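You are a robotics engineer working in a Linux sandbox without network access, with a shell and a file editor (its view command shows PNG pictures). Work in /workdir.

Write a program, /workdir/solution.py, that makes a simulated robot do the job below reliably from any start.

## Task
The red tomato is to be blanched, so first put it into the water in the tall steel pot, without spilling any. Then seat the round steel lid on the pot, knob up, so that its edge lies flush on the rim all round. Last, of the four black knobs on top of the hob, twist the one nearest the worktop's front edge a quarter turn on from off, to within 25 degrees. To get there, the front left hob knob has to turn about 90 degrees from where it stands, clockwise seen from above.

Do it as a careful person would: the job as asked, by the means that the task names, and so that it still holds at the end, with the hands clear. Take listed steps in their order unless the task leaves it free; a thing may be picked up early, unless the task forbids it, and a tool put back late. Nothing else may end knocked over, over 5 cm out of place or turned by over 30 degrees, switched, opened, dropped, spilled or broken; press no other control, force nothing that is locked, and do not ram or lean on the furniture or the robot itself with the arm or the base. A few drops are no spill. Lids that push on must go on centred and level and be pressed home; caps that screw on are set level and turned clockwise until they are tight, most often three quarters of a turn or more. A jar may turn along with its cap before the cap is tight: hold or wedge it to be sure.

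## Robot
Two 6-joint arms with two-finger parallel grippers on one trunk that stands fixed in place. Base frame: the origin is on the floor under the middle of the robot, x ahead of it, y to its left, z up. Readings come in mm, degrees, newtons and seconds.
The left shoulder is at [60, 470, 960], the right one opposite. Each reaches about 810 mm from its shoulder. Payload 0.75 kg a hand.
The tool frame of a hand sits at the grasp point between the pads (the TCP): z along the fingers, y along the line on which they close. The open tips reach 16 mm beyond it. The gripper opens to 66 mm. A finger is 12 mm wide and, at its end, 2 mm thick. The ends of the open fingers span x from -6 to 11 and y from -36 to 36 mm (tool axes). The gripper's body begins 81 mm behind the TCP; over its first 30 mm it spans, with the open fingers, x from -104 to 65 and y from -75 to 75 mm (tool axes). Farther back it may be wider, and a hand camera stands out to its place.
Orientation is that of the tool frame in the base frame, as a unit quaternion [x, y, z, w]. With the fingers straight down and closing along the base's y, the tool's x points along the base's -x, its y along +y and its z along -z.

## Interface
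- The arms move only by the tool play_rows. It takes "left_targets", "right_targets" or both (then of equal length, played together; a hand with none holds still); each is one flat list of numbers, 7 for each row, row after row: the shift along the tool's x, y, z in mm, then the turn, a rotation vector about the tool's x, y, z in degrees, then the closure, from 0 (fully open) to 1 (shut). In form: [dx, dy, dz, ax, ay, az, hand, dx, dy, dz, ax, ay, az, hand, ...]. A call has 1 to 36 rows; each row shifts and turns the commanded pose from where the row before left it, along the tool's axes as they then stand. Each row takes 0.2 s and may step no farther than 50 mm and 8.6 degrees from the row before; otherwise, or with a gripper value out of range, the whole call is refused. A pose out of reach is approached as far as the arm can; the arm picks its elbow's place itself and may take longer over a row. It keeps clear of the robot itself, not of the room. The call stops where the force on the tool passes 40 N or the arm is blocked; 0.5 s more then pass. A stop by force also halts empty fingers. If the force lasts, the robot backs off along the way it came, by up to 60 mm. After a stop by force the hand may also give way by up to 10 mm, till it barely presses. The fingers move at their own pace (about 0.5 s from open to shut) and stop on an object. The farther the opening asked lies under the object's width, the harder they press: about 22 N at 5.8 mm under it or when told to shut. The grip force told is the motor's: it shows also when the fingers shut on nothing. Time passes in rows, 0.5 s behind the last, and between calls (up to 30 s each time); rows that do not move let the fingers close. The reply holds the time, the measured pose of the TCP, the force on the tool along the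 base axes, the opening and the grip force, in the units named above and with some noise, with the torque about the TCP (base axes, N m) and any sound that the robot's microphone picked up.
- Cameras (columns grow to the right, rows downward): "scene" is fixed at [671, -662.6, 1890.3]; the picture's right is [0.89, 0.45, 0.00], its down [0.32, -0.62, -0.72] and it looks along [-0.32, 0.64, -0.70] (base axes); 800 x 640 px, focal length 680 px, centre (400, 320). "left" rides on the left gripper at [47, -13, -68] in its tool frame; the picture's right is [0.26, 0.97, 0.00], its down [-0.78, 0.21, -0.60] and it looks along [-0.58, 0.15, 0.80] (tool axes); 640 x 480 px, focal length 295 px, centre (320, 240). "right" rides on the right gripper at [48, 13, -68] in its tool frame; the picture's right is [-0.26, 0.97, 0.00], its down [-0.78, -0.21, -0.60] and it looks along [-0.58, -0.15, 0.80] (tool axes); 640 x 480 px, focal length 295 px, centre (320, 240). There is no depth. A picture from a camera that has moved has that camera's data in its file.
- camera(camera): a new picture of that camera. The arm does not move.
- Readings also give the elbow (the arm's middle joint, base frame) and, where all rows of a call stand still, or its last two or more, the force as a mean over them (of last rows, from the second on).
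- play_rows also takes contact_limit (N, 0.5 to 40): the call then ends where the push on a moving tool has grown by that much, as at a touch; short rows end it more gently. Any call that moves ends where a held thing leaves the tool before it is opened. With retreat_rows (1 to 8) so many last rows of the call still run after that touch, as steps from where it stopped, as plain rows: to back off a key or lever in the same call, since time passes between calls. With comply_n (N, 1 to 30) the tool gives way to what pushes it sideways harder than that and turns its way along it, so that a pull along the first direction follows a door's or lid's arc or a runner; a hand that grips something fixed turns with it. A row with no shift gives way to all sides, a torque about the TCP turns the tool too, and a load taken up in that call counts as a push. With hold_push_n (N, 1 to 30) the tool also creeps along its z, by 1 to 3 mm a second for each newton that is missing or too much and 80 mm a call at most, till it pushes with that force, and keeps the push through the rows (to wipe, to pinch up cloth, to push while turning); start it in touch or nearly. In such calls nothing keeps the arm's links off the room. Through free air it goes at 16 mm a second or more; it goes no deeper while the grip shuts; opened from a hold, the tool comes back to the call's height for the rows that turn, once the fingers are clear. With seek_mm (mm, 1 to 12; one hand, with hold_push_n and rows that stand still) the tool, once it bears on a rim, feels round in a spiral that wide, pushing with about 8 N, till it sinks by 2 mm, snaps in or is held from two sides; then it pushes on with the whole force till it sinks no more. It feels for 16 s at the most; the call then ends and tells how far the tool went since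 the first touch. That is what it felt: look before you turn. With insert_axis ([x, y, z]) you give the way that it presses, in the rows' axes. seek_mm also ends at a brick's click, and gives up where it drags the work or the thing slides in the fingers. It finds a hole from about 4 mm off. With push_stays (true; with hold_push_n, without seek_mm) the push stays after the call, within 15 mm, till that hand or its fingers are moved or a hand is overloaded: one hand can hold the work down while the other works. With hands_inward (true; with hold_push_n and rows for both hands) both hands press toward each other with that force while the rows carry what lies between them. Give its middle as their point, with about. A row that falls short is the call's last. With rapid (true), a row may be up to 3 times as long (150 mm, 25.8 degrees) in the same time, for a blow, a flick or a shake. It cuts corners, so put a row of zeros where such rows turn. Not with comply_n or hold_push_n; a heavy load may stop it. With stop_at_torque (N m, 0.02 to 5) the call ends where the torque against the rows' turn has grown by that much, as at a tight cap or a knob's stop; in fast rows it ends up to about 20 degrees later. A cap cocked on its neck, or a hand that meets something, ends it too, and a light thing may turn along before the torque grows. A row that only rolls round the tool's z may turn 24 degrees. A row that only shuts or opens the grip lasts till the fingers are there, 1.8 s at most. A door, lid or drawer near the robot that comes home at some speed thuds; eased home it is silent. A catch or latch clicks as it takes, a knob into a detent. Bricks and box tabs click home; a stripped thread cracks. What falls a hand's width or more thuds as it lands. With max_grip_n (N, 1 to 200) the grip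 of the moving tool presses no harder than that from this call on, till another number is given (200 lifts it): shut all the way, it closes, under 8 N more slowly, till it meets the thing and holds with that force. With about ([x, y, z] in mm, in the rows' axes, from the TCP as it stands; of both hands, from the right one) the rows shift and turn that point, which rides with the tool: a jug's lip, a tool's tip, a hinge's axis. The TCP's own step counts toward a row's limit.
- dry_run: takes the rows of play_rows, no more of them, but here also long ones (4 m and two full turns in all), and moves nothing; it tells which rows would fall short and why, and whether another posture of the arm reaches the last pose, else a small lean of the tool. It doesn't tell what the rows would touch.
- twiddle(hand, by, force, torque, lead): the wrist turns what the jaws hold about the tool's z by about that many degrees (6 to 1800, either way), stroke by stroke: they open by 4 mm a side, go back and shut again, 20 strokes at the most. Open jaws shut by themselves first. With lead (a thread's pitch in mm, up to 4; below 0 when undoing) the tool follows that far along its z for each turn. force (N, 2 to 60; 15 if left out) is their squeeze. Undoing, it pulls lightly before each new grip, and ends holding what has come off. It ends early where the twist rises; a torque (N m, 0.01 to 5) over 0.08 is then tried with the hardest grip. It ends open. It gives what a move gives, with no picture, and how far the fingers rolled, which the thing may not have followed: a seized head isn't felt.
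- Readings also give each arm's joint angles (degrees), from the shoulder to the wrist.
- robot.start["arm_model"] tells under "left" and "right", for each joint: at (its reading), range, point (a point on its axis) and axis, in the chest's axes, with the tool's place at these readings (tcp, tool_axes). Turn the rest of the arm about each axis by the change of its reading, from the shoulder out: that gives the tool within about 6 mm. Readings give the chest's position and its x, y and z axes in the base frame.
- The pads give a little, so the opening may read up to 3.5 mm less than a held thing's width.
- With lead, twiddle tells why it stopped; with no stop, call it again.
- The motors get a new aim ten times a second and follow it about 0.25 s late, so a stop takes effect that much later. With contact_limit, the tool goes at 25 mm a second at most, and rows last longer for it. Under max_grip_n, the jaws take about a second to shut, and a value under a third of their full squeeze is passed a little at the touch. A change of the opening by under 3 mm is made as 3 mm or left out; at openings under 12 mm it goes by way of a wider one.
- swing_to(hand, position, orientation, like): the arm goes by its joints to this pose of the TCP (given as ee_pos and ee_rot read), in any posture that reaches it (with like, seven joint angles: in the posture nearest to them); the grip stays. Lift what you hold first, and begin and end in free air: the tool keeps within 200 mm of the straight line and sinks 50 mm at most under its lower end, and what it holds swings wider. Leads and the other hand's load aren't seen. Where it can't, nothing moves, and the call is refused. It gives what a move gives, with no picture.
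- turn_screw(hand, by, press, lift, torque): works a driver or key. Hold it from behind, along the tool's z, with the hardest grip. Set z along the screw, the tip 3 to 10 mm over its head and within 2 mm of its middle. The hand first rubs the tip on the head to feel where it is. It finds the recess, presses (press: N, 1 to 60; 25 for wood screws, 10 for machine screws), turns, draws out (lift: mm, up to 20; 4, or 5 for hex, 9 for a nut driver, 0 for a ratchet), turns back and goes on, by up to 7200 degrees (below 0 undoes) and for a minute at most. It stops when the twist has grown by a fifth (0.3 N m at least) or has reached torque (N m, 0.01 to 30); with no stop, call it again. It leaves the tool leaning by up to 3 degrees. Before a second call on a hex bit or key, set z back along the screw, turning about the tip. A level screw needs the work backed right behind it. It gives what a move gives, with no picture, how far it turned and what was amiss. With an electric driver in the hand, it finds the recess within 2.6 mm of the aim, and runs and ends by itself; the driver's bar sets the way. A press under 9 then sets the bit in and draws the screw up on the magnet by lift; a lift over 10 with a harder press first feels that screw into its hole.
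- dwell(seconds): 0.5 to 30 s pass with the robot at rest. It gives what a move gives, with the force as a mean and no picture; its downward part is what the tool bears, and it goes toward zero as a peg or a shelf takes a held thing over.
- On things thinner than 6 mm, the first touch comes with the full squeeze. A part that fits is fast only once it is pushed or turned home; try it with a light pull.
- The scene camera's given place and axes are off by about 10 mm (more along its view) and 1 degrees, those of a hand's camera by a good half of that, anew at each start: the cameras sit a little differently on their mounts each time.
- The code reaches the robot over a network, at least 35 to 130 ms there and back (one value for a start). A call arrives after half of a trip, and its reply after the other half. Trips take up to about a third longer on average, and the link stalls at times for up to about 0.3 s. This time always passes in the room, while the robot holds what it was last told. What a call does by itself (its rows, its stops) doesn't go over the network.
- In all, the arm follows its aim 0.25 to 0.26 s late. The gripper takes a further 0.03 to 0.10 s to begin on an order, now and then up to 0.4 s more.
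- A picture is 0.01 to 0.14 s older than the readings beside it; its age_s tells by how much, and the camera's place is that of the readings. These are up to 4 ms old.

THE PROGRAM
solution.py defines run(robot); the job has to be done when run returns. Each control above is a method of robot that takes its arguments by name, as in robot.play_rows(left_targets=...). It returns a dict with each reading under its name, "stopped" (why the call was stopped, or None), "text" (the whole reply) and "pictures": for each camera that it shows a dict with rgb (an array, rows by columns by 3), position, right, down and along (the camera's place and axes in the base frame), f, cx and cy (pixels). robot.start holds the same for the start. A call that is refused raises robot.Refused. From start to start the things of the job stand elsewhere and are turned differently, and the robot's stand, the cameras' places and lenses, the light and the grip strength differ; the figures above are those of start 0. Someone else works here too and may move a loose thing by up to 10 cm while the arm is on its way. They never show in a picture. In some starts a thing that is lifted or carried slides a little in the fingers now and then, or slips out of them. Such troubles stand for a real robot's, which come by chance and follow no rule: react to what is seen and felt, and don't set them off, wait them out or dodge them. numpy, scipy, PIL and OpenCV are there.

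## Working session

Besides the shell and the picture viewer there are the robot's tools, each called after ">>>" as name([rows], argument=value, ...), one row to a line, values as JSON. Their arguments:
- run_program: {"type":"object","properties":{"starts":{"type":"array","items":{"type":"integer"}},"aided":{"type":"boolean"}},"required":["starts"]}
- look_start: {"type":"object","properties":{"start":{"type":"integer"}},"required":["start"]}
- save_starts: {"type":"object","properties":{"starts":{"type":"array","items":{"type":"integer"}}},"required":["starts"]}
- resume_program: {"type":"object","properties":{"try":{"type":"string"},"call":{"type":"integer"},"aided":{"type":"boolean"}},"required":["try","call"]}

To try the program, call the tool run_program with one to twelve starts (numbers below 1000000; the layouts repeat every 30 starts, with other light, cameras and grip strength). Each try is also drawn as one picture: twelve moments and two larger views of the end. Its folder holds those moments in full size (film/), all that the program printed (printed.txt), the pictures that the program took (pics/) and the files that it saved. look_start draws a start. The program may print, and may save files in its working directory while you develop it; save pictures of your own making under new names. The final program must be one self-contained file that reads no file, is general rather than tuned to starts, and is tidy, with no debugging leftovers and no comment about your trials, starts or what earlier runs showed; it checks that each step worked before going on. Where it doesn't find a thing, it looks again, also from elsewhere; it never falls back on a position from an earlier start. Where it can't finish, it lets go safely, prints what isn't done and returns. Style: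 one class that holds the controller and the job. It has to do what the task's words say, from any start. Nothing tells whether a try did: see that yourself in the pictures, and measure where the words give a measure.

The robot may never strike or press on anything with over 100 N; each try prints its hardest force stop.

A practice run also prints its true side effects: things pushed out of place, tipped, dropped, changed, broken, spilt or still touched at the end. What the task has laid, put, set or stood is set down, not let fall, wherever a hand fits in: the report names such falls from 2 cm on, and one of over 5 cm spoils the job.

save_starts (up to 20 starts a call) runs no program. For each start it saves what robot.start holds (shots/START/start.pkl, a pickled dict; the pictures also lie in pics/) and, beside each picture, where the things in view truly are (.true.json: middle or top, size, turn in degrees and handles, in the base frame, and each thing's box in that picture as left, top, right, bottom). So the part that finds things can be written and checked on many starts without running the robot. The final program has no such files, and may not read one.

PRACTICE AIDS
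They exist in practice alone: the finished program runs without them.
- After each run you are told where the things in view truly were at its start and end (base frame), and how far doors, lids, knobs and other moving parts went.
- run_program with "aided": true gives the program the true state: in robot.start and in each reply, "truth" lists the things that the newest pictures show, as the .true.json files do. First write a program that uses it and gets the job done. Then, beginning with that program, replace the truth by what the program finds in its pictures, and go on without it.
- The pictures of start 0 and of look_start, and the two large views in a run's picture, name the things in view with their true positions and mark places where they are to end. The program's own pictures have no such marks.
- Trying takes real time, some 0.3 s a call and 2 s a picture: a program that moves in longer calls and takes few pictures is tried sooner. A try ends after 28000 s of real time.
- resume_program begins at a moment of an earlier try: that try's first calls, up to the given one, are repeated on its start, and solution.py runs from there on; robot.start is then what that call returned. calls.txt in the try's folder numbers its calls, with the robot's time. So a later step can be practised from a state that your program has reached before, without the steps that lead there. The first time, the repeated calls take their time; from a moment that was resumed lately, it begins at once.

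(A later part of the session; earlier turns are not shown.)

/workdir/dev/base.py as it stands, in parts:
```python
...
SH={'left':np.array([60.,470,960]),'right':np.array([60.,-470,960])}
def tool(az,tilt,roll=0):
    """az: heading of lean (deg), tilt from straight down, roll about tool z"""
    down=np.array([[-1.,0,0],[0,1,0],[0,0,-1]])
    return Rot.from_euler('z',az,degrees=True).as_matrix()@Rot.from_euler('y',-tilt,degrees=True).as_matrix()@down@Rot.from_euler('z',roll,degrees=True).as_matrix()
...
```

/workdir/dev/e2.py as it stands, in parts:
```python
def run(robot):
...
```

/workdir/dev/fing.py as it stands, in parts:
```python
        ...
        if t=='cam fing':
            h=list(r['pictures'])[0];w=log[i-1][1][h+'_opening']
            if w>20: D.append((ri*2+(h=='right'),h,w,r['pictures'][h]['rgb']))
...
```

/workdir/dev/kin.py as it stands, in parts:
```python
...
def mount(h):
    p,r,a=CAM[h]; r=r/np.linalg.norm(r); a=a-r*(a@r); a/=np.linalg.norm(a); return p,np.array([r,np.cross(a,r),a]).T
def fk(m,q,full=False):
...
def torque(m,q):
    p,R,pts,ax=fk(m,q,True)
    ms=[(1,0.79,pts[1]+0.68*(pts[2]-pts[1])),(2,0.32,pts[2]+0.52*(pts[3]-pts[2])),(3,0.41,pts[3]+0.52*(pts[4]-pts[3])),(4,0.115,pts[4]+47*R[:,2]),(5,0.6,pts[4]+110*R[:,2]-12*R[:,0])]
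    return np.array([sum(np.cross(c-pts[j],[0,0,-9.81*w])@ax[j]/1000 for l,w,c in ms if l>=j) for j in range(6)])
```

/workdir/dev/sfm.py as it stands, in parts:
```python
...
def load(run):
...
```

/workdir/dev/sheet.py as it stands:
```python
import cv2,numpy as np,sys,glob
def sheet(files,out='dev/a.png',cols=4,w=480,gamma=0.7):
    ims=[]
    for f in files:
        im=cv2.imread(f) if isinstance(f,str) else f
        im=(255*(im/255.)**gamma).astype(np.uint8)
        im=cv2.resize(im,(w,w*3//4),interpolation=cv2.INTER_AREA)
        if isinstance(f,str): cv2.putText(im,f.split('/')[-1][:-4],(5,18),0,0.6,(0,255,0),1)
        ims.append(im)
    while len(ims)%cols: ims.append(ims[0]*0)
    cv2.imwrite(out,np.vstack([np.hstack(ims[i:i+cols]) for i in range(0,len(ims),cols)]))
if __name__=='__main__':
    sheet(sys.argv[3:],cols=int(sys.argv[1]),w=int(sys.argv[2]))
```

View /workdir/dev/a.png

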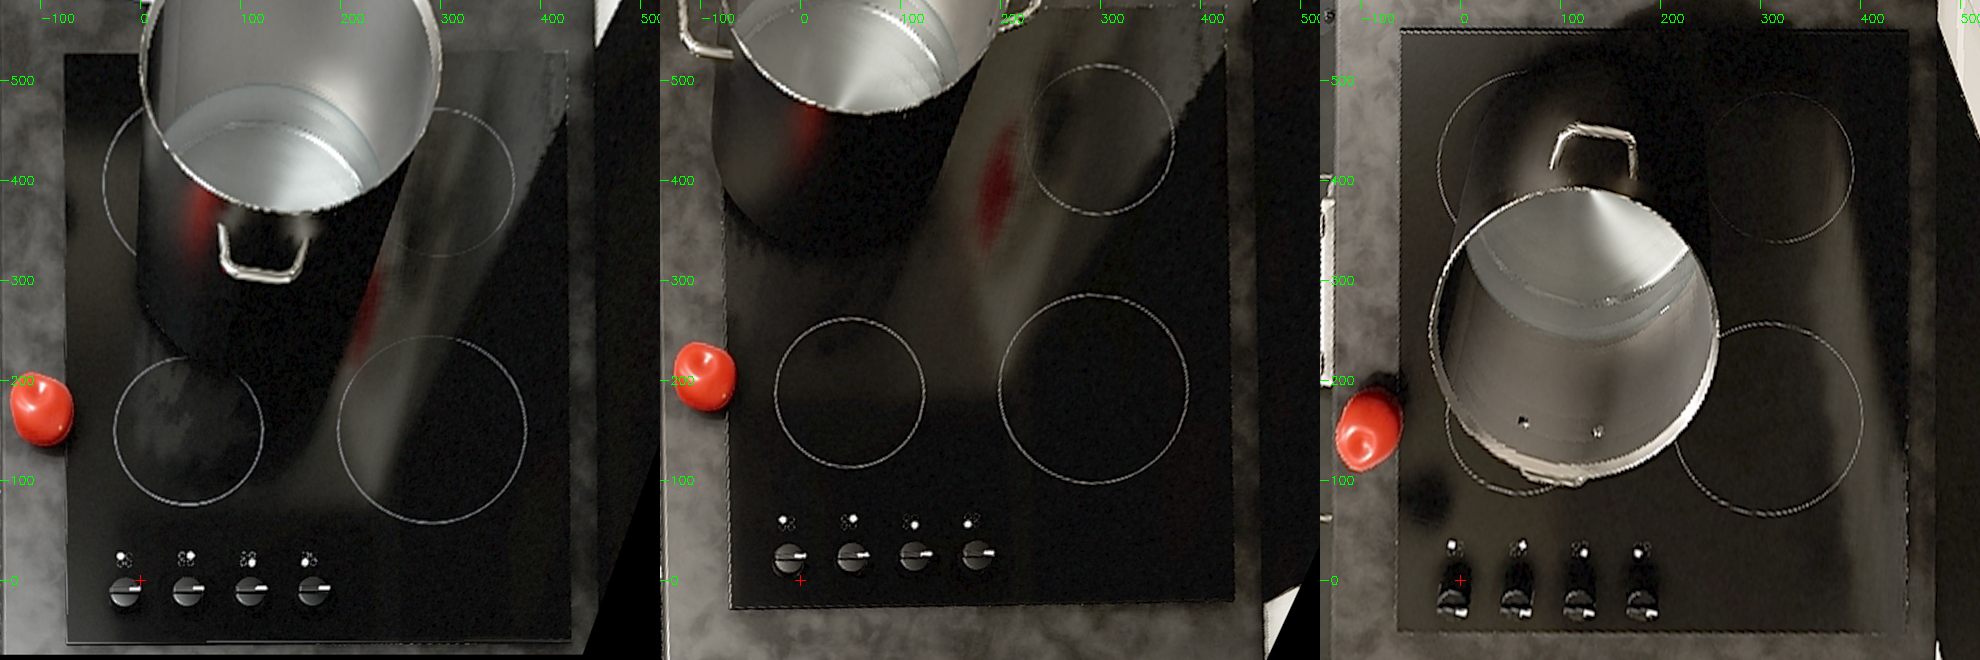

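```bash
cd /workdir; cat > dev/z.py <<'E'
import pickle,numpy as np,sys,re
sys.path.insert(0,'dev')
from kin import *
from base import tool,SH
from scipy.optimize import least_squares
np.set_printoptions(precision=2,suppress=True,linewidth=200,sign=' ',floatmode='fixed')
A=[(0,250,1180,0),(5,300,1120,0),(10,330,1080,15),(0,350,1150,20),(-5,400,1200,20),(0,450,1150,30),(0,480,1080,10),(0,500,1100,35),(10,400,1060,45),(5,300,1060,45),(0,300,1150,10,40),(0,300,1150,10,-40),(0,350,1200,15,0,'sfm',30),(-15,330,1230,15),(-30,330,1240,15),(-45,350,1240,15),(-45,450,1240,30),(-55,500,1220,25),(-60,520,1180,20),(-62,560,1100,15),(-62,580,1050,20),(-55,640,1100,35),(-55,600,1220,45),(-30,450,1250,40),(0,350,1250,40)]
for run in('3','20'):
    log=pickle.load(open(f'runs/004_start{run}/log.pkl','rb'));h='left';m=log[0][1]['arm_model'][h]
    L=[r for t,r in log if t=='sfm'];prev=np.array(m['at'])
    for a,r in list(zip(A,L))[:(25 if run=='3' else 10)]:
        az,rr,z,tl=a[:4];roll=a[4] if len(a)>4 else 0;daz=a[6] if len(a)>6 else 0
        p=SH[h]+[rr*np.cos(np.radians(az)),rr*np.sin(np.radians(az)),0];p[2]=z;R=tool(az+daz,tl,roll)
        q=np.array(r[h+'_joint angles'])
        def res(x):
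            qq=q.copy();qq[J]+=x;P,Q=fk(m,qq);return np.r_[P-p,200*Rot.from_matrix(Q@R.T).as_rotvec()]
        s=least_squares(res,np.zeros(6));print('move',(q-prev)[J].round(0).astype(int),'lag',s.x,'tq',torque(m,q)[[1,2,4]],round(s.cost));prev=q
E
python3 dev/z.py
```

```text
move [ 0  2 -6  0  4  0] lag [-0.01  0.71 -0.75 -0.10  0.19 -0.15] tq [ 2.66  3.25  0.07] 0
move [ -5   6   5   0 -12   0] lag [-0.21  0.30  0.46 -0.20 -0.41  0.05] tq [ 3.52  3.45  0.07] 0
move [ -5  -3  13   0 -24   0] lag [-0.11 -1.26  0.87 -0.10 -0.76  0.15] tq [ 3.39  3.68  0.24] 0
move [ 10   0 -13   0   6   0] lag [ 0.19  0.50 -0.78 -0.10  0.43  0.05] tq [ 3.42  3.66  0.31] 0
move [  5  14 -25   0  12   0] lag [-0.11  0.05 -0.08 -0.00 -0.03 -0.25] tq [ 4.59  3.42  0.31] 0
move [ -4   0  13   0 -23   0] lag [-0.71 -0.73  0.62  0.30 -0.44 -0.35] tq [ 4.96  3.78  0.41] 0
move [  0  18 -16   0  17   0] lag [-0.31  0.05  0.28 -0.00 -0.28 -0.35] tq [ 6.49  3.58  0.19] 0
move [  0 -11  20   0 -33   0] lag [-0.11 -1.76  0.55 -0.20 -0.44 -0.05] tq [ 5.73  3.89  0.44] 0
move [-10 -23  37   0 -24   0] lag [-0.41 -1.72  0.57  0.21 -0.10 -0.36] tq [ 3.39  3.89  0.54] 0
move [  4 -21  15   1   6  -1] lag [ 0.49 -1.08  0.49 -0.49  0.34  0.74] tq [ 1.35  3.97  0.54] 0
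move [  6  21 -43   0  57 -39] lag [-0.00  0.51 -0.61 -0.03  0.34 -0.15] tq [ 2.99  3.49  0.18] 0
move [ 0  0 -1  0  0 80] lag [-0.21  0.11 -0.01  0.03 -0.16  0.15] tq [ 3.02  3.49  0.17] 0
move [  5  10 -20  -8   7  -7] lag [-0.07  0.66 -0.85 -0.20  0.39 -0.60] tq [ 3.95  3.32  0.21] 0
move [ 10  -1  -4   8   4 -32] lag [-0.21 -1.05 -0.31  0.50 -0.08 -0.35] tq [ 3.77  3.20  0.23] 0
move [15  0 -4  0  2  0] lag [-0.01  0.24 -0.22  0.40  0.03 -0.25] tq [ 3.66  3.10  0.25] 0
move [16  4 -5  0  1  0] lag [-0.81  0.01  0.31  0.80 -0.57 -0.55] tq [ 4.08  3.06  0.25] 0
move [  0  10  -8   0 -16   0] lag [-0.91 -0.91  1.59  0.90 -1.63 -0.55] tq [ 5.28  3.27  0.40] 0
move [ 10  21 -31   0  15   0] lag [-0.41  2.57 -5.67  1.10  2.42 -0.35] tq [ 6.73  2.85  0.35] 0
move [ 5  5 -1  0  1  0] lag [-0.11  2.26 -4.67  1.00  1.88 -0.15] tq [ 7.21  2.95  0.30] 2
move [ 2  9  1  0 -4  0] lag [-0.01  2.52 -5.87  0.70  2.53 -0.15] tq [ 8.05  3.23  0.24] 1
move [  0  -6  27   0 -23   0] lag [-0.01 -2.20 -0.48  0.90  0.03 -0.25] tq [ 8.08  3.67  0.28] 0
move [ -7   9 -25   0   0   0] lag [ 0.09  3.15 -7.07  0.60  2.91  0.25] tq [ 8.52  3.54  0.45] 0
move [ 0 -6 -6  0  4  0] lag [-0.11 -1.59 -0.57  0.70 -0.42  0.25] tq [ 7.79  3.21  0.53] 3
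move [-25 -39  51   1  -9   0] lag [ 0.19 -0.94 -1.06 -0.00  1.05  0.05] tq [ 4.80  3.58  0.50] 0
move [-31 -19  18   1   0  -1] lag [ 1.29 -0.80  0.33 -1.10  0.23  1.15] tq [ 2.80  3.56  0.50] 0
move [ 0  2 -6  0  3  0] lag [ 0.10  0.62 -0.67  0.00  0.51  0.25] tq [ 2.67  3.26  0.08] 0
move [ -5   6   5   0 -11   0] lag [ 0.10  0.61  0.54  0.00 -0.39  0.45] tq [ 3.49  3.45  0.08] 0
move [ -5  -3  14   0 -24   0] lag [ 0.10 -1.25  0.55 -0.10 -0.35  0.35] tq [ 3.39  3.68  0.24] 0
move [ 10   1 -14   0   7   1] lag [-0.10  0.40 -0.40  0.10  0.14 -0.25] tq [ 3.43  3.65  0.31] 0
move [  5  13 -24   0  12   0] lag [ 0.20  0.37 -0.40  0.00 -0.01 -0.05] tq [ 4.56  3.42  0.31] 0
move [ -5   0  13   0 -23   0] lag [-0.20 -0.32  0.69  0.00 -0.52 -0.05] tq [ 4.91  3.77  0.41] 0
move [  0  18 -15   0  17   0] lag [ 0.00  0.16 -0.25 -0.10  0.04  0.25] tq [ 6.48  3.59  0.19] 0
move [  0 -11  19   0 -32   0] lag [-0.10 -2.15  0.92  0.10 -0.92 -0.05] tq [ 5.76  3.88  0.44] 0
move [-10 -24  37   1 -24  -1] lag [ 0.20 -1.41  0.55 -0.70 -0.59  0.85] tq [ 3.37  3.89  0.53] 0
move [  5 -21  15   0   5   0] lag [ 0.41 -0.87  0.27 -0.40  0.35  0.65] tq [ 1.33  3.97  0.54] 0
```

```bash
cd /workdir
python3 - <<'E'
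import pickle,numpy as np
log=pickle.load(open('runs/004_start20/log.pkl','rb'));last=None
for i,(t,r) in enumerate(log):
    if 'clock' in r: c=(r['clock'],r['left_ee_pos'])
    for x in r.get('truth') or []:
        if x['name']=='stock pot lid' and (x['centre']!=last or i<8): print(i,t,c,x['centre']);last=x['centre']
# hood edge by triangulation is done later
E
```

```text
0 start (0.0, [300.3, 470.1, 1158.3]) [441.0, 514.0, 960.0]
1 sfm (1.0, [308.3, 470.7, 1179.4]) [441.0, 514.0, 960.0]
2 cam sfm (1.0, [308.3, 470.7, 1179.4]) [441.0, 514.0, 960.0]
3 sfm (2.5, [357.1, 496.4, 1125.8]) [441.0, 514.0, 960.0]
4 cam sfm (2.5, [357.1, 496.4, 1125.8]) [441.0, 514.0, 960.0]
5 sfm (3.8, [387.8, 527.8, 1075.1]) [441.0, 514.0, 960.0]
6 cam sfm (3.8, [387.8, 527.8, 1075.1]) [441.0, 514.0, 960.0]
7 sfm (5.3, [408.3, 470.1, 1150.1]) [441.0, 514.0, 960.0]
17 sfm (12.9, [456.9, 540.2, 1053.0]) [383.0, 507.0, 960.0]
18 cam sfm (12.9, [456.9, 540.2, 1053.0]) [379.0, 506.0, 960.0]
19 sfm (14.4, [362.0, 497.8, 1058.3]) [375.0, 506.0, 960.0]
```

```bash
cd /workdir; mkdir -p src; cat > src/00_head.py <<'E'
"""Blanch the tomato: put it into the pot, seat the lid, turn the front hob knob on.

Lengths are in mm and angles in degrees; a pose is a 4x4 matrix in the base frame.
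One Kalman filter holds the places of the things together with the errors of the
robot's joint readings and camera mounts. It is fed by fitting known outlines
(fingertips, hob rings, pot rim, lid edge, tomato) to the pictures.
"""
from types import SimpleNamespace

import cv2
import numpy as np
from scipy.ndimage import map_coordinates
from scipy.spatial.transform import Rotation

HANDS = ("left", "right")
JOINTS = [0, 1, 3, 4, 5, 6]  # the six readings that belong to real joints
UP = np.array([0.0, 0.0, 1.0])

# Sizes of the things. Each thing's frame lies on its upright axis: the hob's on the
# glass under its front knob, the pot's in its rim, the lid's in its edge.
WORKTOP_Z = 930.0
HOB_Z = 936.0
HOB_RINGS = [(64.0, 173.0, 74.0), (307.0, 173.0, 94.0), (72.0, 420.0, 94.0), (315.0, 420.0, 74.0)]
RIM_Z, RIM_RADIUS = 1126.0, 121.5
LID_Z, LID_RADIUS = 938.0, 122.5
TOMATO_Z, TOMATO_RADIUS = 955.0, 29.0
# Straight edges of a fingertip as its hand's camera sees them; y counts from the pad.
FINGER_EDGES = np.array([[(14.1, 15.1, -14.0), (7.8, 2.1, 16.0)],
                         [(6.8, 0.2, 16.0), (-0.7, 0.1, 16.0)],
                         [(-1.7, 0.0, 16.0), (-15.8, 4.0, -24.0)]])

# Where each part lies in the filter's state.
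STATE = {"left joints": 0, "left mount": 6, "left slack": 12,
         "right joints": 18, "right mount": 24, "right slack": 30,
         "scene mount": 36, "hob": 42, "pot": 48, "lid": 54, "tomato": 60}
STATE = {name: slice(first, first + 6) for name, first in STATE.items()}
SLACK = np.array([0.7, 0.7, 0.7, 0.2, 0.2, 0.2])  # what the arm model doesn't explain


def rigid(shift=(0, 0, 0), turn=(0, 0, 0)):
    pose = np.eye(4)
    pose[:3, :3] = cv2.Rodrigues(np.radians(np.array(turn, float)))[0]
    pose[:3, 3] = shift
    return pose


def twist(six):
    return rigid(six[:3], six[3:])


def inverse(pose):
    out = np.eye(4)
    out[:3, :3] = pose[:3, :3].T
    out[:3, 3] = -pose[:3, :3].T @ pose[:3, 3]
    return out


def apply(pose, points):
    return np.asarray(points, float) @ pose[:3, :3].T + pose[:3, 3]


def turn_of(matrix):
    return Rotation.from_matrix(matrix[:3, :3]).as_rotvec(degrees=True)


def unit(v):
    return v / np.linalg.norm(v, axis=-1, keepdims=True)


def circle(radius, count, centre=(0, 0, 0)):
    """Points on a level circle and the directions along it."""
    a = np.linspace(0, 2 * np.pi, count, endpoint=False)
    out = np.stack([np.cos(a), np.sin(a), 0 * a], 1)
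    return centre + radius * out, np.cross(UP, out)


class GiveUp(Exception):
    """The job can't be carried on."""


E
cat > src/10_init.py <<'E'
class Cook:
    """The controller and the job."""

    def __init__(self, robot):
        self.robot = robot
        self.read = dict(robot.start)
        self.rng = np.random.default_rng(0)
        self.arm = {hand: self.arm_geometry(hand) for hand in HANDS}
        self.command = {hand: self.read_pose(hand) for hand in HANDS}
        self.closure = dict.fromkeys(HANDS, 0.0)
        self.mount = {hand: inverse(self.read_pose(hand)) @ self.given_pose(robot.start["pictures"][hand])
                      for hand in HANDS}
        self.x = np.zeros(66)
        spread = np.zeros(66)
        for hand in HANDS:
            spread[STATE[hand + " joints"]] = [0.8, 0.7, 0.7, 4.0, 1.0, 2.0]
            spread[STATE[hand + " mount"]] = [3.5, 3.5, 7.0, 0.45, 0.45, 0.45]
            spread[STATE[hand + " slack"]] = SLACK
        spread[STATE["scene mount"]] = [8.0, 8.0, 18.0, 0.8, 0.8, 0.8]
        self.P = np.diag(spread ** 2)
        self.slack_at = {hand: self.read_pose(hand) for hand in HANDS}
        self.known = set()
        for thing in ("hob", "pot", "lid", "tomato"):
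            self.forget(thing)

E
cat > src/20_kin.py <<'E'
    # ------------------------------------------------------------ kinematics

    def arm_geometry(self, hand):
        model = self.read["arm_model"][hand]
        chest = np.array(self.read["chest position"])
        points = np.array(model["point"])[JOINTS] + chest
        home = rigid(np.array(model["tcp"]) + chest)
        home[:3, :3] = Rotation.from_matrix(np.array(model["tool_axes"]).T).as_matrix()
        return SimpleNamespace(
            at=np.array(model["at"])[JOINTS], limits=np.array(model["range"])[JOINTS],
            points=points, axes=unit(np.array(model["axis"])[JOINTS]), home=home, shoulder=points[1])

    def links(self, hand, joints):
        """How each link has moved from the arm model's posture."""
        arm, moved, out = self.arm[hand], np.eye(4), []
        for point, axis, angle in zip(arm.points, arm.axes, joints - arm.at):
            step = rigid(turn=axis * angle)
            step[:3, 3] = point - step[:3, :3] @ point
            moved = moved @ step
            out.append(moved)
        return out

    def forward(self, hand, joints):
        return self.links(hand, joints)[-1] @ self.arm[hand].home

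    def read_joints(self, hand):
        return np.array(self.read[hand + "_joint angles"])[JOINTS]

    def read_pose(self, hand):
        return rigid(self.read[hand + "_ee_pos"],
                     Rotation.from_quat(self.read[hand + "_ee_rot"]).as_rotvec(degrees=True))

E
cat > src/30_filter.py <<'E'
    # ------------------------------------------------------------ the filter

    def pose_of(self, thing, x=None):
        return twist((self.x if x is None else x)[STATE[thing]])

    def place(self, thing):
        return self.x[STATE[thing]][:3].copy()

    def reset(self, part, mean, spread):
        """Start one part of the state afresh."""
        at = STATE[part]
        self.x[at] = mean
        self.P[at, :] = 0
        self.P[:, at] = 0
        self.P[at, at] = np.diag(np.square(spread))

    def expect(self, thing, xy, spread):
        """The thing stands level on the worktop or the hob, about here."""
        height, doubt = {"hob": (HOB_Z, 0.5), "pot": (RIM_Z, 1.0), "lid": (LID_Z, 1.0),
                         "tomato": (TOMATO_Z + 2, 3.0)}[thing]
        heading = 1.5 if thing == "hob" else 0.0
        self.reset(thing, [*xy, height, 0, 0, 0], [*np.broadcast_to(spread, 2), doubt, 0.05, 0.05, heading])

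    def forget(self, thing):
        """The thing may be anywhere within reach."""
        self.known.discard(thing)
        self.expect(thing, (480, 150), (130, 330))

    def age_slack(self, hand):
        """What was learnt about the arm's local error fades as the hand moves away."""
        now = self.read_pose(hand)
        step = inverse(self.slack_at[hand]) @ now
        keep = np.exp(-np.linalg.norm(step[:3, 3]) / 150 - np.linalg.norm(turn_of(step)) / 40)
        at = STATE[hand + " slack"]
        self.x[at] *= keep
        self.P[at, :] *= keep
        self.P[:, at] *= keep
        self.P[at, at] += np.diag((1 - keep ** 2) * SLACK ** 2)
        self.slack_at[hand] = now

    def true_tool(self, hand, x, joints, pose):
        """The tool's true pose when these joint angles and this pose are read."""
        return (self.forward(hand, joints + x[STATE[hand + " joints"]]) @ inverse(self.forward(hand, joints))
                @ pose @ twist(x[STATE[hand + " slack"]]))

    def tool(self, hand):
        return self.true_tool(hand, self.x, self.read_joints(hand), self.read_pose(hand))

    @staticmethod
    def given_pose(picture):
        pose = rigid(picture["position"])
        axes = np.array([picture["right"], picture["down"], picture["along"]]).T
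        pose[:3, :3] = Rotation.from_matrix(axes).as_matrix()
        return pose

    def camera_pose(self, view, x=None):
        x, name = self.x if x is None else x, view.camera
        pose = view.given
        if name in HANDS:
            pose = self.true_tool(name, x, view.joints, pose @ inverse(self.mount[name])) @ self.mount[name]
        return pose @ twist(x[STATE[name + " mount"]])

    def relative(self, view, thing, x):
        """The thing's pose in the camera's frame."""
        if thing == "fingers":
            return inverse(self.mount[view.camera] @ twist(x[STATE[view.camera + " mount"]]))
        return inverse(self.camera_pose(view, x)) @ self.pose_of(thing, x)

    def linearise(self, view, thing, x):
        """That pose, and how its place and turn change with the state."""
        pose, slope = self.relative(view, thing, x), np.zeros((6, len(x)))
        for name, at in STATE.items():
            if name == thing or name.startswith(view.camera):
                for i in range(at.start, at.stop):
                    other = self.relative(view, thing, x + 0.01 * (np.arange(len(x)) == i))
                    spin = other[:3, :3] @ pose[:3, :3].T
                    slope[:, i] = 100 * np.r_[other[:3, 3] - pose[:3, 3], spin[2, 1], spin[0, 2], spin[1, 0]]
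        return pose, slope

    def weigh(self, view, thing, x, points, pixels, normals, noise, scale):
        """One robust Gauss-Newton step for model points seen at these pixels, measured along the normals."""
        pose, slope = self.linearise(view, thing, x)
        seen = apply(pose, points)
        miss = np.sum((pixels - self.project(view, seen)) * normals, 1)
        pull = np.c_[normals, -np.sum(normals * seen[:, :2], 1) / seen[:, 2]] * view.f / seen[:, 2:]
        H = np.c_[pull, np.cross(seen - pose[:3, 3], pull)] @ slope
        innovation, left = miss + H @ (x - self.x), miss
        for _ in range(4):
            variance = (noise * (1 + (left / scale) ** 2)) ** 2
            gain = np.linalg.solve(H @ self.P @ H.T + np.diag(variance), H @ self.P).T
            left = innovation - H @ gain @ innovation
        P = self.P - gain @ H @ self.P
        change = slope @ gain @ innovation
        surprise = np.sqrt(change @ np.linalg.solve(slope @ self.P @ slope.T, change))
        return SimpleNamespace(x=self.x + gain @ innovation, P=(P + P.T) / 2, miss=left, surprise=surprise)

E
cat > src/40_vision.py <<'E'
    # ---------------------------------------------------------------- seeing

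    def look(self, camera, picture=None):
        if picture is None:
            picture = self.robot.camera(camera=camera)["pictures"][camera]
        rgb = picture["rgb"].astype(np.float32)
        view = SimpleNamespace(
            camera=camera, rgb=rgb, given=self.given_pose(picture), f=picture["f"],
            centre=np.array([picture["cx"], picture["cy"]]) - 0.5, size=np.array(rgb.shape[1::-1]),
            grey=cv2.GaussianBlur(np.sqrt(rgb.mean(2) + 10), (0, 0), 0.8), nearness=None)
        if camera in HANDS:
            self.age_slack(camera)
            view.joints, view.opening = self.read_joints(camera), self.read[camera + "_opening"]
        return view

    @staticmethod
    def project(view, seen):
        return view.f * seen[..., :2] / np.maximum(seen[..., 2:], 1.0) + view.centre

    def pixels(self, view, points):
        return self.project(view, apply(inverse(self.camera_pose(view)), points))

    def rays(self, view, pixels):
        pose = self.camera_pose(view)
        flat = (np.atleast_2d(pixels) - view.centre) / view.f
        return pose[:3, 3], unit(np.c_[flat, np.ones(len(flat))] @ pose[:3, :3].T)

    def on_plane(self, view, pixels, height):
        eye, rays = self.rays(view, pixels)
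        return eye + rays * (height - eye[2]) / np.minimum(rays[:, 2:], -1e-3)

    @staticmethod
    def finger_edges(opening):
        """Points on the fingertips' edges, and directions that have the finger on their left in the picture."""
        points, along = [], []
        for side in (1, -1):
            for (a, b), count in zip((FINGER_EDGES + [0, opening / 2, 0]) * [1, side, 1], (14, 6, 14)):
                points.append(a + np.linspace(0.05, 0.95, count)[:, None] * (b - a))
                along.append(np.tile(side * unit(a - b), (count, 1)))
        return np.vstack(points), np.vstack(along)

    def outline(self, view, thing):
        """Points on the thing's outline in its own frame, and the directions along it."""
        if thing == "fingers":
            return self.finger_edges(view.opening)
        if thing == "hob":
            rings = [circle(radius, 40, (x, y, 0)) for x, y, radius in HOB_RINGS]
            return np.vstack([ring[0] for ring in rings]), np.vstack([ring[1] for ring in rings])
        return circle(RIM_RADIUS if thing == "pot" else LID_RADIUS, 120)

    def open_area(self, view, thing):
        """The pixels in which neither the camera's own fingers nor the pot hide the thing."""
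        free = np.ones(view.grey.shape, np.uint8)
        free[:3], free[-3:], free[:, :3], free[:, -3:] = 0, 0, 0, 0
        blinds = []
        if view.camera in HANDS and thing != "fingers":
            finger = np.vstack([FINGER_EDGES.reshape(-1, 3), [(-25, 6, -55), (23, 34, -35), (0, 50, -45)]])
            for side in (1, -1):
                points = (finger + [0, view.opening / 2, 0]) * [1, side, 1]
                blinds.append(apply(self.relative(view, "fingers", self.x), points))
        if "pot" in self.known and thing != "pot" and thing != "fingers" and self.place(thing)[2] < RIM_Z - 60:
            wall = np.vstack([circle(RIM_RADIUS, 24)[0], circle(RIM_RADIUS - 6, 24, (0, 0, HOB_Z - RIM_Z))[0]])
            wall = apply(self.relative(view, "pot", self.x), wall)
            if self.relative(view, "pot", self.x)[2, 3] > 60:
                blinds.append(wall[wall[:, 2] > 20])
        for points in blinds:
            hull = cv2.convexHull(self.project(view, points).round().astype(np.int32))
            cv2.fillConvexPoly(free, hull, 0)
            cv2.polylines(free, [hull], True, 0, 7)
        return free.astype(bool)

    @staticmethod
    def pick(image, pixels):
        """The image's values at the nearest pixels; the border stands for all that lies outside."""
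        column = np.clip(pixels[..., 0] + 0.5, 0, image.shape[-1] - 1).astype(int)
        row = np.clip(pixels[..., 1] + 0.5, 0, image.shape[-2] - 1).astype(int)
        return image[row, column]

    def edge_nearness(self, view):
        """For each of 24 directions, every pixel's distance to an edge that darkens that way."""
        if view.nearness is None:
            smooth = cv2.GaussianBlur(view.grey, (0, 0), 0.7)
            dx, dy = (cv2.Sobel(smooth, cv2.CV_32F, *order) * 12.5 for order in ((1, 0), (0, 1)))
            low = max(9.0, 2.2 * float(np.median(np.hypot(dx, dy))))
            edges = cv2.Canny(dx.astype(np.int16), dy.astype(np.int16), low, 2 * low, L2gradient=True)
            _, labels, stats, _ = cv2.connectedComponentsWithStats(edges)
            edges = (edges > 0) & (stats[labels, cv2.CC_STAT_AREA] >= 8)
            sector = np.arctan2(-dy, -dx) * 12 / np.pi
            view.nearness = np.array([
                cv2.distanceTransform((~(edges & (np.abs((sector - k + 12) % 24 - 12) < 1.4))).astype(np.uint8),
                                      cv2.DIST_L2, 3) for k in range(24)])
        return view.nearness

    def guesses(self, view, thing, free):
        """The states, out of those the filter allows, that lay the outline best on the picture's edges."""
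        pose, slope = self.linearise(view, thing, self.x)
        spread = slope @ self.P @ slope.T
        root = np.linalg.cholesky(spread + 1e-12 * np.eye(6))
        points, along = (part[::2] @ pose[:3, :3].T for part in self.outline(view, thing))
        nearness = self.edge_nearness(view)

        def score(draws, reach):
            out = []
            for chunk in np.array_split(draws, 1 + len(draws) // 4000):
                moves = chunk @ root.T
                turns = Rotation.from_rotvec(moves[:, 3:]).as_matrix().transpose(0, 2, 1)
                seen = points @ turns + (pose[:3, 3] + moves[:, :3])[:, None]
                pixels = self.project(view, seen)
                step = self.project(view, seen + along @ turns) - pixels
                sector = np.round(np.arctan2(step[..., 0], -step[..., 1]) * 12 / np.pi).astype(int) % 24
                column, row = np.clip(pixels + 0.5, 0, view.size - 1).astype(int).transpose(2, 0, 1)
                fit = np.exp(-0.5 * (nearness[sector, row, column] / reach) ** 2)
                out.append(np.where(free[row, column] & (seen[..., 2] > 20), fit, 0.15).mean(1))
            return np.concatenate(out) - 0.002 * np.sum(draws ** 2, 1)

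        width = np.sqrt(np.linalg.eigvalsh(spread[:3, :3])[1:]) * view.f / max(pose[2, 3], 150)
        draws = 1.3 * self.rng.standard_normal((int(np.clip(25 * width.prod(), 3000, 60000)), 6))
        flow = np.array([self.project(view, pose[:3, 3] + points + move[:3] + np.cross(move[3:], points))
                         - self.project(view, pose[:3, 3] + points) for move in 0.01 * root.T]).reshape(6, -1) * 100
        flow = np.clip(flow, -400, 400)
        stiffness = flow @ flow.T / len(points)
        draws = draws[np.argsort(-score(draws, 6.0))[:40]]
        for reach in (6.0, 4.0, 3.0, 2.0, 1.5, 1.2):
            jitter = np.linalg.cholesky(np.linalg.inv(stiffness / (0.6 * reach) ** 2 + 4 * np.eye(6)))
            trials = draws[:, None] + self.rng.standard_normal((len(draws), 60, 6)) @ jitter.T
            trials[:, 0] = draws
            scores = score(trials.reshape(-1, 6), reach).reshape(len(draws), -1)
            draws = trials[np.arange(len(draws)), scores.argmax(1)][np.argsort(-scores.max(1))]
        best = []
        for draw in draws:
            if len(best) < 3 and all((draw - other) @ stiffness @ (draw - other) > 16 for other in best):
                best.append(draw)
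        return [self.x + self.P @ slope.T @ np.linalg.solve(root.T, draw) for draw in best]

    def trace(self, view, thing, x, free, reach):
        """Find the outline's edge (the hob's rings are lines) within reach of where this state puts it."""
        points, along = self.outline(view, thing)
        pose = self.relative(view, thing, x)
        pixels = self.project(view, apply(pose, points))
        shown = self.pick(free, pixels) & (apply(pose, points)[:, 2] > 20)
        points, pixels = points[shown], pixels[shown]
        along = unit(self.project(view, apply(pose, points + 0.1 * along[shown])) - pixels)
        normals = np.c_[-along[:, 1], along[:, 0]]
        offsets = np.arange(-reach - 2, reach + 2.1, 0.25)
        grid = (pixels[:, None, None] + offsets[:, None, None] * normals[:, None, None]
                + np.arange(-1.5, 2)[:, None] * along[:, None, None])
        profile = map_coordinates(view.grey, [grid[..., 1], grid[..., 0]], order=1, mode="nearest").mean(2)
        if thing == "hob":
            strength = profile[:, 8:-8] - np.maximum(profile[:, :-16], profile[:, 16:])
        else:
            strength = profile[:, 5:-11] - profile[:, 11:-5]
        offsets = offsets[8:-8]
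        peak = np.zeros(strength.shape, bool)
        peak[:, 1:-1] = (strength[:, 1:-1] >= strength[:, :-2]) & (strength[:, 1:-1] > strength[:, 2:])
        merit = np.where(peak & (strength > 0.18), np.sqrt(np.abs(strength)), 0) * np.exp(-(offsets / reach) ** 2)
        found = merit.max(1, initial=0) > 0
        pixels = pixels + offsets[merit.argmax(1)][:, None] * normals
        return points[found], pixels[found], normals[found], len(points)

    def match(self, view, thing):
        """The best fit of the thing's outline to this view, or None if the view doesn't show it."""
        free, best = self.open_area(view, thing), None
        total = len(self.outline(view, thing)[0])
        for x in self.guesses(view, thing, free):
            fit = None
            for reach in (4.0, 3.0, 2.0, 2.0):
                points, pixels, normals, shown = self.trace(view, thing, x, free, reach)
                if len(points) < 15:
                    fit = None
                    break
                fit = self.weigh(view, thing, x, points, pixels, normals, 0.9, reach / 3)
                x = fit.x
            if fit:
                hits = np.sum(np.abs(fit.miss) < 0.7)
                fit.cover, fit.share, fit.traced = hits / total, hits / shown, (points, pixels, normals)
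                if fit.surprise < 6 and (not best or fit.cover > best.cover):
                    best = fit
        return best

E
cat > dev/build.sh <<'E'
#!/bin/bash
cd /workdir; cat src/*.py > dev/core.py
E
chmod +x dev/build.sh; dev/build.sh
cat > dev/off.py <<'E'
import pickle,sys,json,time,numpy as np,cv2
sys.path.insert(0,'dev')
import core; from core import *
from sheet import sheet
np.set_printoptions(precision=2,suppress=True,linewidth=200)
class Fake:
    def __init__(s,start): s.start=start
NAMES={'pot':'stock pot','lid':'stock pot lid','hob':'front left hob knob','tomato':'tomato'}
def truth(s):
    t={}
    for c in ('left','right','scene'): t.update({x['name']:x for x in json.load(open(f'shots/{s}/pics/000_{c}.true.json'))['things']})
    return {k:np.array(t[v]['centre']) for k,v in NAMES.items() if v in t}
def draw(c,view,fits,im=None):
    if im is None: im=np.ascontiguousarray(view.rgb[...,::-1]).astype(np.uint8)
    for thing,f in fits.items():
        if f is None: continue
        for p in c.project(view,apply(c.relative(view,thing,f.x),c.outline(view,thing)[0])): cv2.circle(im,tuple(np.clip(p,-999,999).round().astype(int)),1,(255,100,0),-1)
        for p,m in zip(f.traced[1],f.miss): cv2.circle(im,tuple(p.round().astype(int)),1,(0,255,0) if abs(m)<.7 else (0,0,255),-1)
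    return im
def fmt(f): return 'None' if f is None else f'{f.cover:.2f}/{f.share:.2f}/{f.surprise:.1f}'
E
cat > dev/t1.py <<'E'
from off import *
ims=[]
for s in map(int,sys.argv[1:]):
    st=pickle.load(open(f'shots/{s}/start.pkl','rb'));c=Cook(Fake(st));T=truth(s);t0=time.time()
    v=c.look('scene',st['pictures']['scene']);F={};o=f'{s}'
    for thing in('pot','hob','lid'):
        if thing=='hob': c.expect('hob',c.place('pot')[:2]-[70,380],(120,150))
        f=F[thing]=c.match(v,thing)
        if f and f.cover>.25: c.x,c.P=f.x,f.P;c.known.add(thing)
        o+=f' {thing} {fmt(f)} {(c.place(thing)-T[thing])[:2].round()}'
    print(o,round(time.time()-t0,1));ims.append(draw(c,v,F))
sheet(ims[:6],cols=3,w=640)
E
python3 dev/t1.py 0 1 7 15 16 25
```

```text
0 pot 0.82/0.82/1.1 [-3. -8.] hob 0.70/0.93/1.1 [-9. -6.] lid 0.53/1.00/1.8 [-6. -6.] 2.2
1 pot 0.83/0.83/1.4 [-5. 21.] hob 0.46/0.83/0.9 [ 1. 13.] lid 0.99/0.99/2.0 [-7. 18.] 2.1
7 pot 0.71/0.71/1.4 [-10.  -3.] hob 0.33/0.79/0.5 [-10.  -5.] lid 0.88/0.88/1.7 [-7. -2.] 2.0
15 pot 0.70/0.70/0.8 [-17.  -0.] hob 0.49/0.81/0.9 [-12.  -1.] lid 0.40/0.96/1.0 [-21.   2.] 2.0
16 pot 0.91/0.91/2.2 [-7. 11.] hob 0.44/0.83/1.2 [-5. 17.] lid 0.25/0.33/1.3 [  25. -390.] 2.0
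25 pot 0.90/0.90/1.1 [-9.  3.] hob 0.31/0.57/1.1 [-4.  6.] lid 0.22/0.22/1.2 [  31. -372.] 2.0
```

View /workdir/dev/a.png

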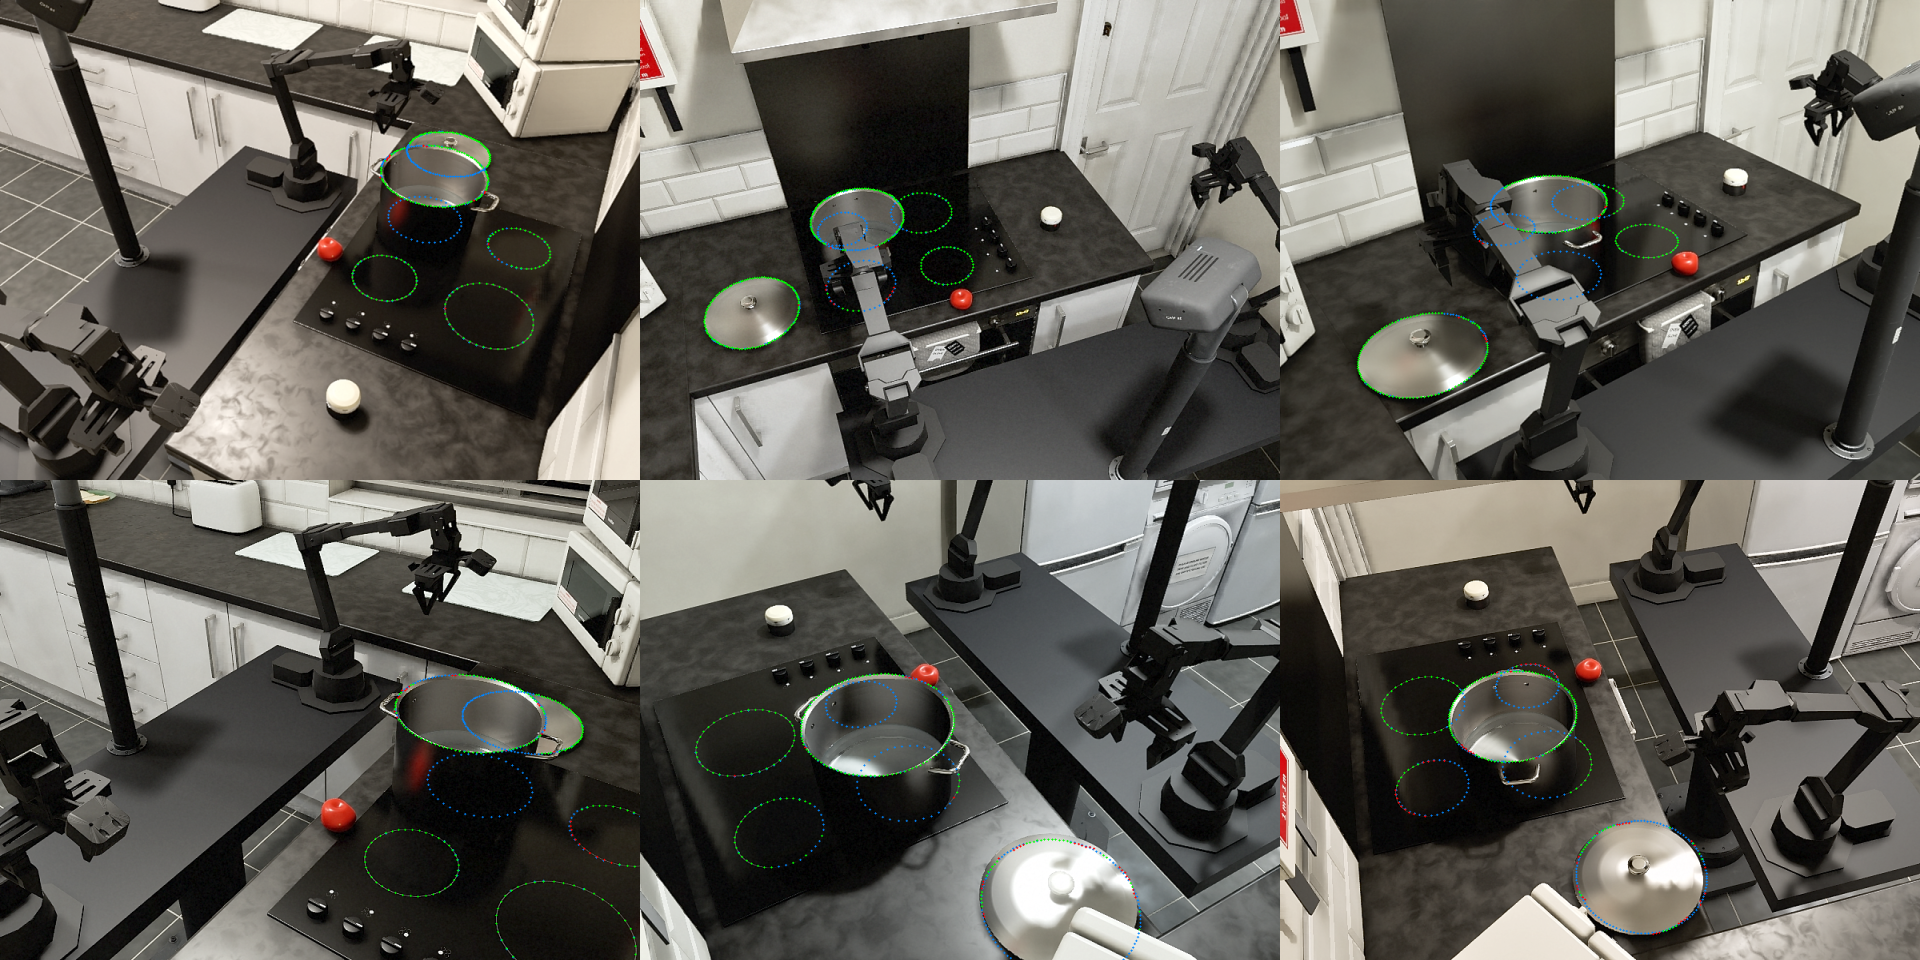

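```bash
cd /workdir; python3 - <<'E'
s=open('src/40_vision.py').read()
s=s.replace('''        return [self.x + self.P @ slope.T @ np.linalg.solve(root.T, draw) for draw in best]
''','''        return [self.state_for(view, thing, pose, root @ draw) for draw in best]
''')
open('src/40_vision.py','w').write(s)
s=open('src/30_filter.py').read()
s=s.replace('''    def weigh(self''','''    def state_for(self, view, thing, pose, move):
        """The likeliest state in which the camera sees the thing shifted and turned so from this pose."""
        goal, x = rigid(turn=np.degrees(move[3:])) @ pose, self.x
        for _ in range(2):
            now, slope = self.linearise(view, thing, x)
            miss = np.r_[pose[:3, 3] + move[:3] - now[:3, 3], np.radians(turn_of(goal @ inverse(now)))]
            x = self.x + self.P @ slope.T @ np.linalg.solve(slope @ self.P @ slope.T, miss + slope @ (x - self.x))
        return x

    def weigh(self''')
open('src/30_filter.py','w').write(s)
E
dev/build.sh
cat > dev/t2.py <<'E'
from off import *
def seq(run,verbose=True):
    log=pickle.load(open(f'runs/{run}/log.pkl','rb'));st=log[0][1];c=Cook(Fake(st));OBS=[];ims=[]
    def see(v,thing,need=.2,share=.5):
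        f=c.match(v,thing)
        ok=f and f.cover>need and f.share>share
        if ok: c.x,c.P=f.x,f.P;c.known.add(thing);OBS.append((v,thing,f))
        return f,ok
    v=c.look('scene',st['pictures']['scene'])
    for thing in('pot','hob','lid'):
        if thing=='hob': c.expect('hob',c.place('pot')[:2]-[70,380],(120,150))
        see(v,thing)
    for h in HANDS:
        for i,(t,r) in enumerate(log):
            if t=='cam fing' and h in r['pictures']:
                c.read.update(log[i-1][1]);f,ok=see(c.look(h,r['pictures'][h]),'fingers');print(h,fmt(f),c.x[STATE[h+' mount']]);break
    for i,(t,r) in enumerate(log):
        if t=='cam sfm':
            c.read.update(log[i-1][1]);h=list(r['pictures'])[0];v=c.look(h,r['pictures'][h]);F={};o=f'{i} {h}'
            for thing in('lid','pot','hob'):
                if thing=='lid' and (h=='right' or (run.endswith('20') and i>16)): continue
                P=apply(c.relative(v,thing,c.x),c.outline(v,thing)[0]);vis=(c.pick(c.open_area(v,thing),c.project(v,P))&(P[:,2]>20)).mean()
                if vis<.25: continue
                f,ok=see(v,thing);F[thing]=f;o+=f' {thing} {fmt(f)}'
            if verbose: print(o,c.x[STATE[h+' joints']],c.x[STATE[h+' slack']])
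            ims.append(draw(c,v,F));v.nearness=None
    return c,OBS,ims,st
if __name__=='__main__':
    c,OBS,ims,st=seq(sys.argv[1])
    print([c.place(t) for t in('pot','lid','hob')],c.x[STATE['hob']])
    sheet([ims[i] for i in (0,2,15,16,18,20,29,32,36)],cols=3,w=640)
E
python3 dev/t1.py 16 25; time python3 dev/t2.py 004_start33
```

```text
16 pot 0.91/0.91/2.2 [-7. 11.] hob 0.46/0.85/1.2 [-4. 18.] lid 0.23/0.23/1.7 [  25. -390.] 2.2
25 pot 0.92/0.92/1.1 [-10.   2.] hob 0.32/0.59/1.1 [-4.  6.] lid 0.81/0.81/1.5 [-4.  5.] 2.2
left 1.00/1.00/1.6 [ 1.38 -4.38  1.68  0.21  0.32 -0.13]
right 0.93/0.94/2.8 [-3.72 -2.63 16.3  -0.21 -0.39 -0.02]
2 left lid 0.88/0.93/1.8 [ 0.28  0.33  0.22 -4.37 -0.34 -0.36] [-0.03 -0.04  0.06 -0.03 -0.01  0.  ]
4 left lid 0.56/0.89/1.0 [ 0.32  0.27  0.22 -4.32 -0.18  1.16] [-0.12 -0.1   0.03  0.   -0.04 -0.01]
6 left lid 0.42/0.85/0.7 [ 0.32  0.28  0.17 -4.26 -0.12  1.64] [-0.16 -0.07 -0.02  0.   -0.03 -0.02]
8 left lid 0.37/0.94/0.3 [ 0.32  0.26  0.18 -4.28 -0.09  1.61] [-0.03 -0.01 -0.06 -0.01  0.01 -0.  ]
10 left [ 0.32  0.26  0.18 -4.28 -0.09  1.61] [-0.01 -0.01 -0.03 -0.01  0.01 -0.  ]
12 left [ 0.32  0.26  0.18 -4.28 -0.09  1.61] [-0.01 -0.   -0.01 -0.    0.   -0.  ]
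14 left [ 0.32  0.26  0.18 -4.28 -0.09  1.61] [-0.   -0.   -0.01 -0.    0.   -0.  ]
16 left [ 0.32  0.26  0.18 -4.28 -0.09  1.61] [-0. -0. -0. -0.  0. -0.]
18 left [ 0.32  0.26  0.18 -4.28 -0.09  1.61] [-0. -0. -0. -0.  0. -0.]
20 left lid 0.36/0.84/0.4 [ 0.33  0.26  0.16 -4.31 -0.08  1.6 ] [-0.11 -0.03  0.05 -0.01 -0.05  0.  ]
22 left lid 0.49/0.82/1.3 pot 0.23/0.70/2.2 [ 0.73  0.32 -0.06 -4.56  0.22  1.64] [-0.09  0.39 -0.02 -0.09  0.14  0.05]
24 left lid 0.62/0.94/1.2 [ 0.68  0.3  -0.01 -4.52  0.04  1.62] [ 0.19 -0.17  0.28  0.12  0.06 -0.01]
26 left lid 0.44/1.00/0.8 [ 0.73  0.38 -0.08 -4.55 -0.01  1.69] [ 0.17 -0.19  0.32  0.13  0.01 -0.04]
28 left lid 0.39/0.85/0.9 pot 0.22/0.79/1.6 [ 1.06  0.32 -0.05 -4.45  0.05  1.77] [ 0.65  0.03  0.29 -0.02  0.01  0.06]
30 left lid 0.38/0.94/0.6 pot 0.57/0.89/0.6 hob 0.23/0.77/1.8 [ 1.07  0.33 -0.12 -4.49  0.11  1.83] [ 0.53  0.09  0.58 -0.09  0.03 -0.07]
32 left pot 0.72/0.92/1.6 hob 0.26/0.69/1.0 [ 1.04  0.25 -0.04 -4.45  0.17  1.84] [ 0.55  0.39  0.6   0.03  0.04 -0.16]
34 left pot 0.64/0.86/2.0 hob 0.18/0.64/1.0 [ 1.07  0.22 -0.02 -4.41  0.18  1.89] [ 0.91  0.29 -0.14 -0.06  0.02 -0.21]
36 left pot 0.26/0.89/2.7 hob 0.33/0.79/1.5 [ 1.08  0.4  -0.28 -4.37  0.44  1.92] [ 1.47  0.59  0.22 -0.07  0.06 -0.25]
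38 left hob 0.38/0.92/1.5 [ 1.07  0.4  -0.29 -4.33  0.49  1.89] [ 1.32  0.63  0.11 -0.06  0.09 -0.07]
40 left hob 0.37/0.97/1.6 [ 1.06  0.33 -0.24 -4.3   0.51  1.88] [ 1.01  0.66 -0.37 -0.03  0.04  0.03]
42 left hob 0.32/1.00/2.1 [ 1.07  0.25 -0.18 -4.34  0.52  1.9 ] [ 0.76  0.66 -0.95 -0.03 -0.06  0.13]
44 left hob 0.33/0.98/1.1 [ 1.08  0.26 -0.18 -4.34  0.51  1.9 ] [ 0.6   0.09 -0.66 -0.08 -0.05  0.03]
46 left [ 1.08  0.26 -0.18 -4.34  0.51  1.9 ] [ 0.24  0.04 -0.26 -0.03 -0.02  0.01]
48 left pot 0.64/1.00/0.4 [ 1.08  0.26 -0.18 -4.34  0.52  1.9 ] [ 0.06 -0.05  0.16 -0.03 -0.03  0.02]
50 left [ 1.08  0.26 -0.18 -4.34  0.52  1.9 ] [ 0.01 -0.    0.02 -0.   -0.    0.  ]
63 right [0. 0. 0. 0. 0. 0.] [0. 0. 0. 0. 0. 0.]
65 right [0. 0. 0. 0. 0. 0.] [0. 0. 0. 0. 0. 0.]
67 right hob 0.24/0.81/1.9 [-0.06 -0.16 -0.43  1.61 -1.48  1.68] [-0.04  0.03  0.05  0.   -0.05  0.02]
69 right pot None hob 0.42/0.76/1.8 [ 0.53  0.07 -0.21  1.38 -2.18  2.3 ] [-0.19  0.13  0.13  0.02 -0.09  0.06]
71 right hob 0.39/0.78/0.9 [ 0.71  0.   -0.12  1.28 -2.25  2.52] [-0.02  0.17 -0.03 -0.01 -0.1   0.04]
73 right [ 0.71  0.   -0.12  1.28 -2.25  2.52] [-0.    0.04 -0.01 -0.   -0.02  0.01]
75 right hob 0.28/0.80/1.8 [ 0.8   0.05 -0.16  1.07 -2.43  2.58] [-0.01 -0.49  0.13  0.12  0.11  0.03]
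77 right hob 0.38/0.76/0.9 [ 0.83  0.01 -0.1   1.06 -2.52  2.62] [ 0.11  0.19 -0.11 -0.06 -0.05 -0.02]
79 right hob 0.29/0.78/1.5 [ 0.74  0.33 -0.51  1.09 -2.45  2.41] [ 0.62 -0.09 -0.   -0.02 -0.02  0.03]
81 right [ 0.74  0.33 -0.51  1.09 -2.45  2.41] [ 0.24 -0.04 -0.   -0.01 -0.01  0.01]
83 right pot 0.26/0.46/1.6 hob 0.35/0.65/2.1 [ 0.71  0.27 -0.51  1.05 -2.39  2.3 ] [ 0.2  -0.32 -0.54  0.23 -0.03 -0.16]
85 right pot 0.51/0.51/1.8 hob 0.43/0.76/2.6 [ 0.62  0.29 -0.47  1.06 -2.48  2.21] [-1.18 -0.7   0.09  0.12 -0.02  0.04]
87 right hob 0.32/0.94/1.1 [ 0.6   0.31 -0.47  1.09 -2.57  2.18] [-0.11  0.39  0.11 -0.11  0.01  0.01]
[array([ 525.15,  183.8 , 1126.06]), array([365.58, 503.32, 939.65]), array([ 381.25, -213.34,  935.9 ])] [ 381.25 -213.34  935.9     0.02    0.02    0.42]
real	0m16.406s
user	0m15.946s
sys	0m1.004s
```

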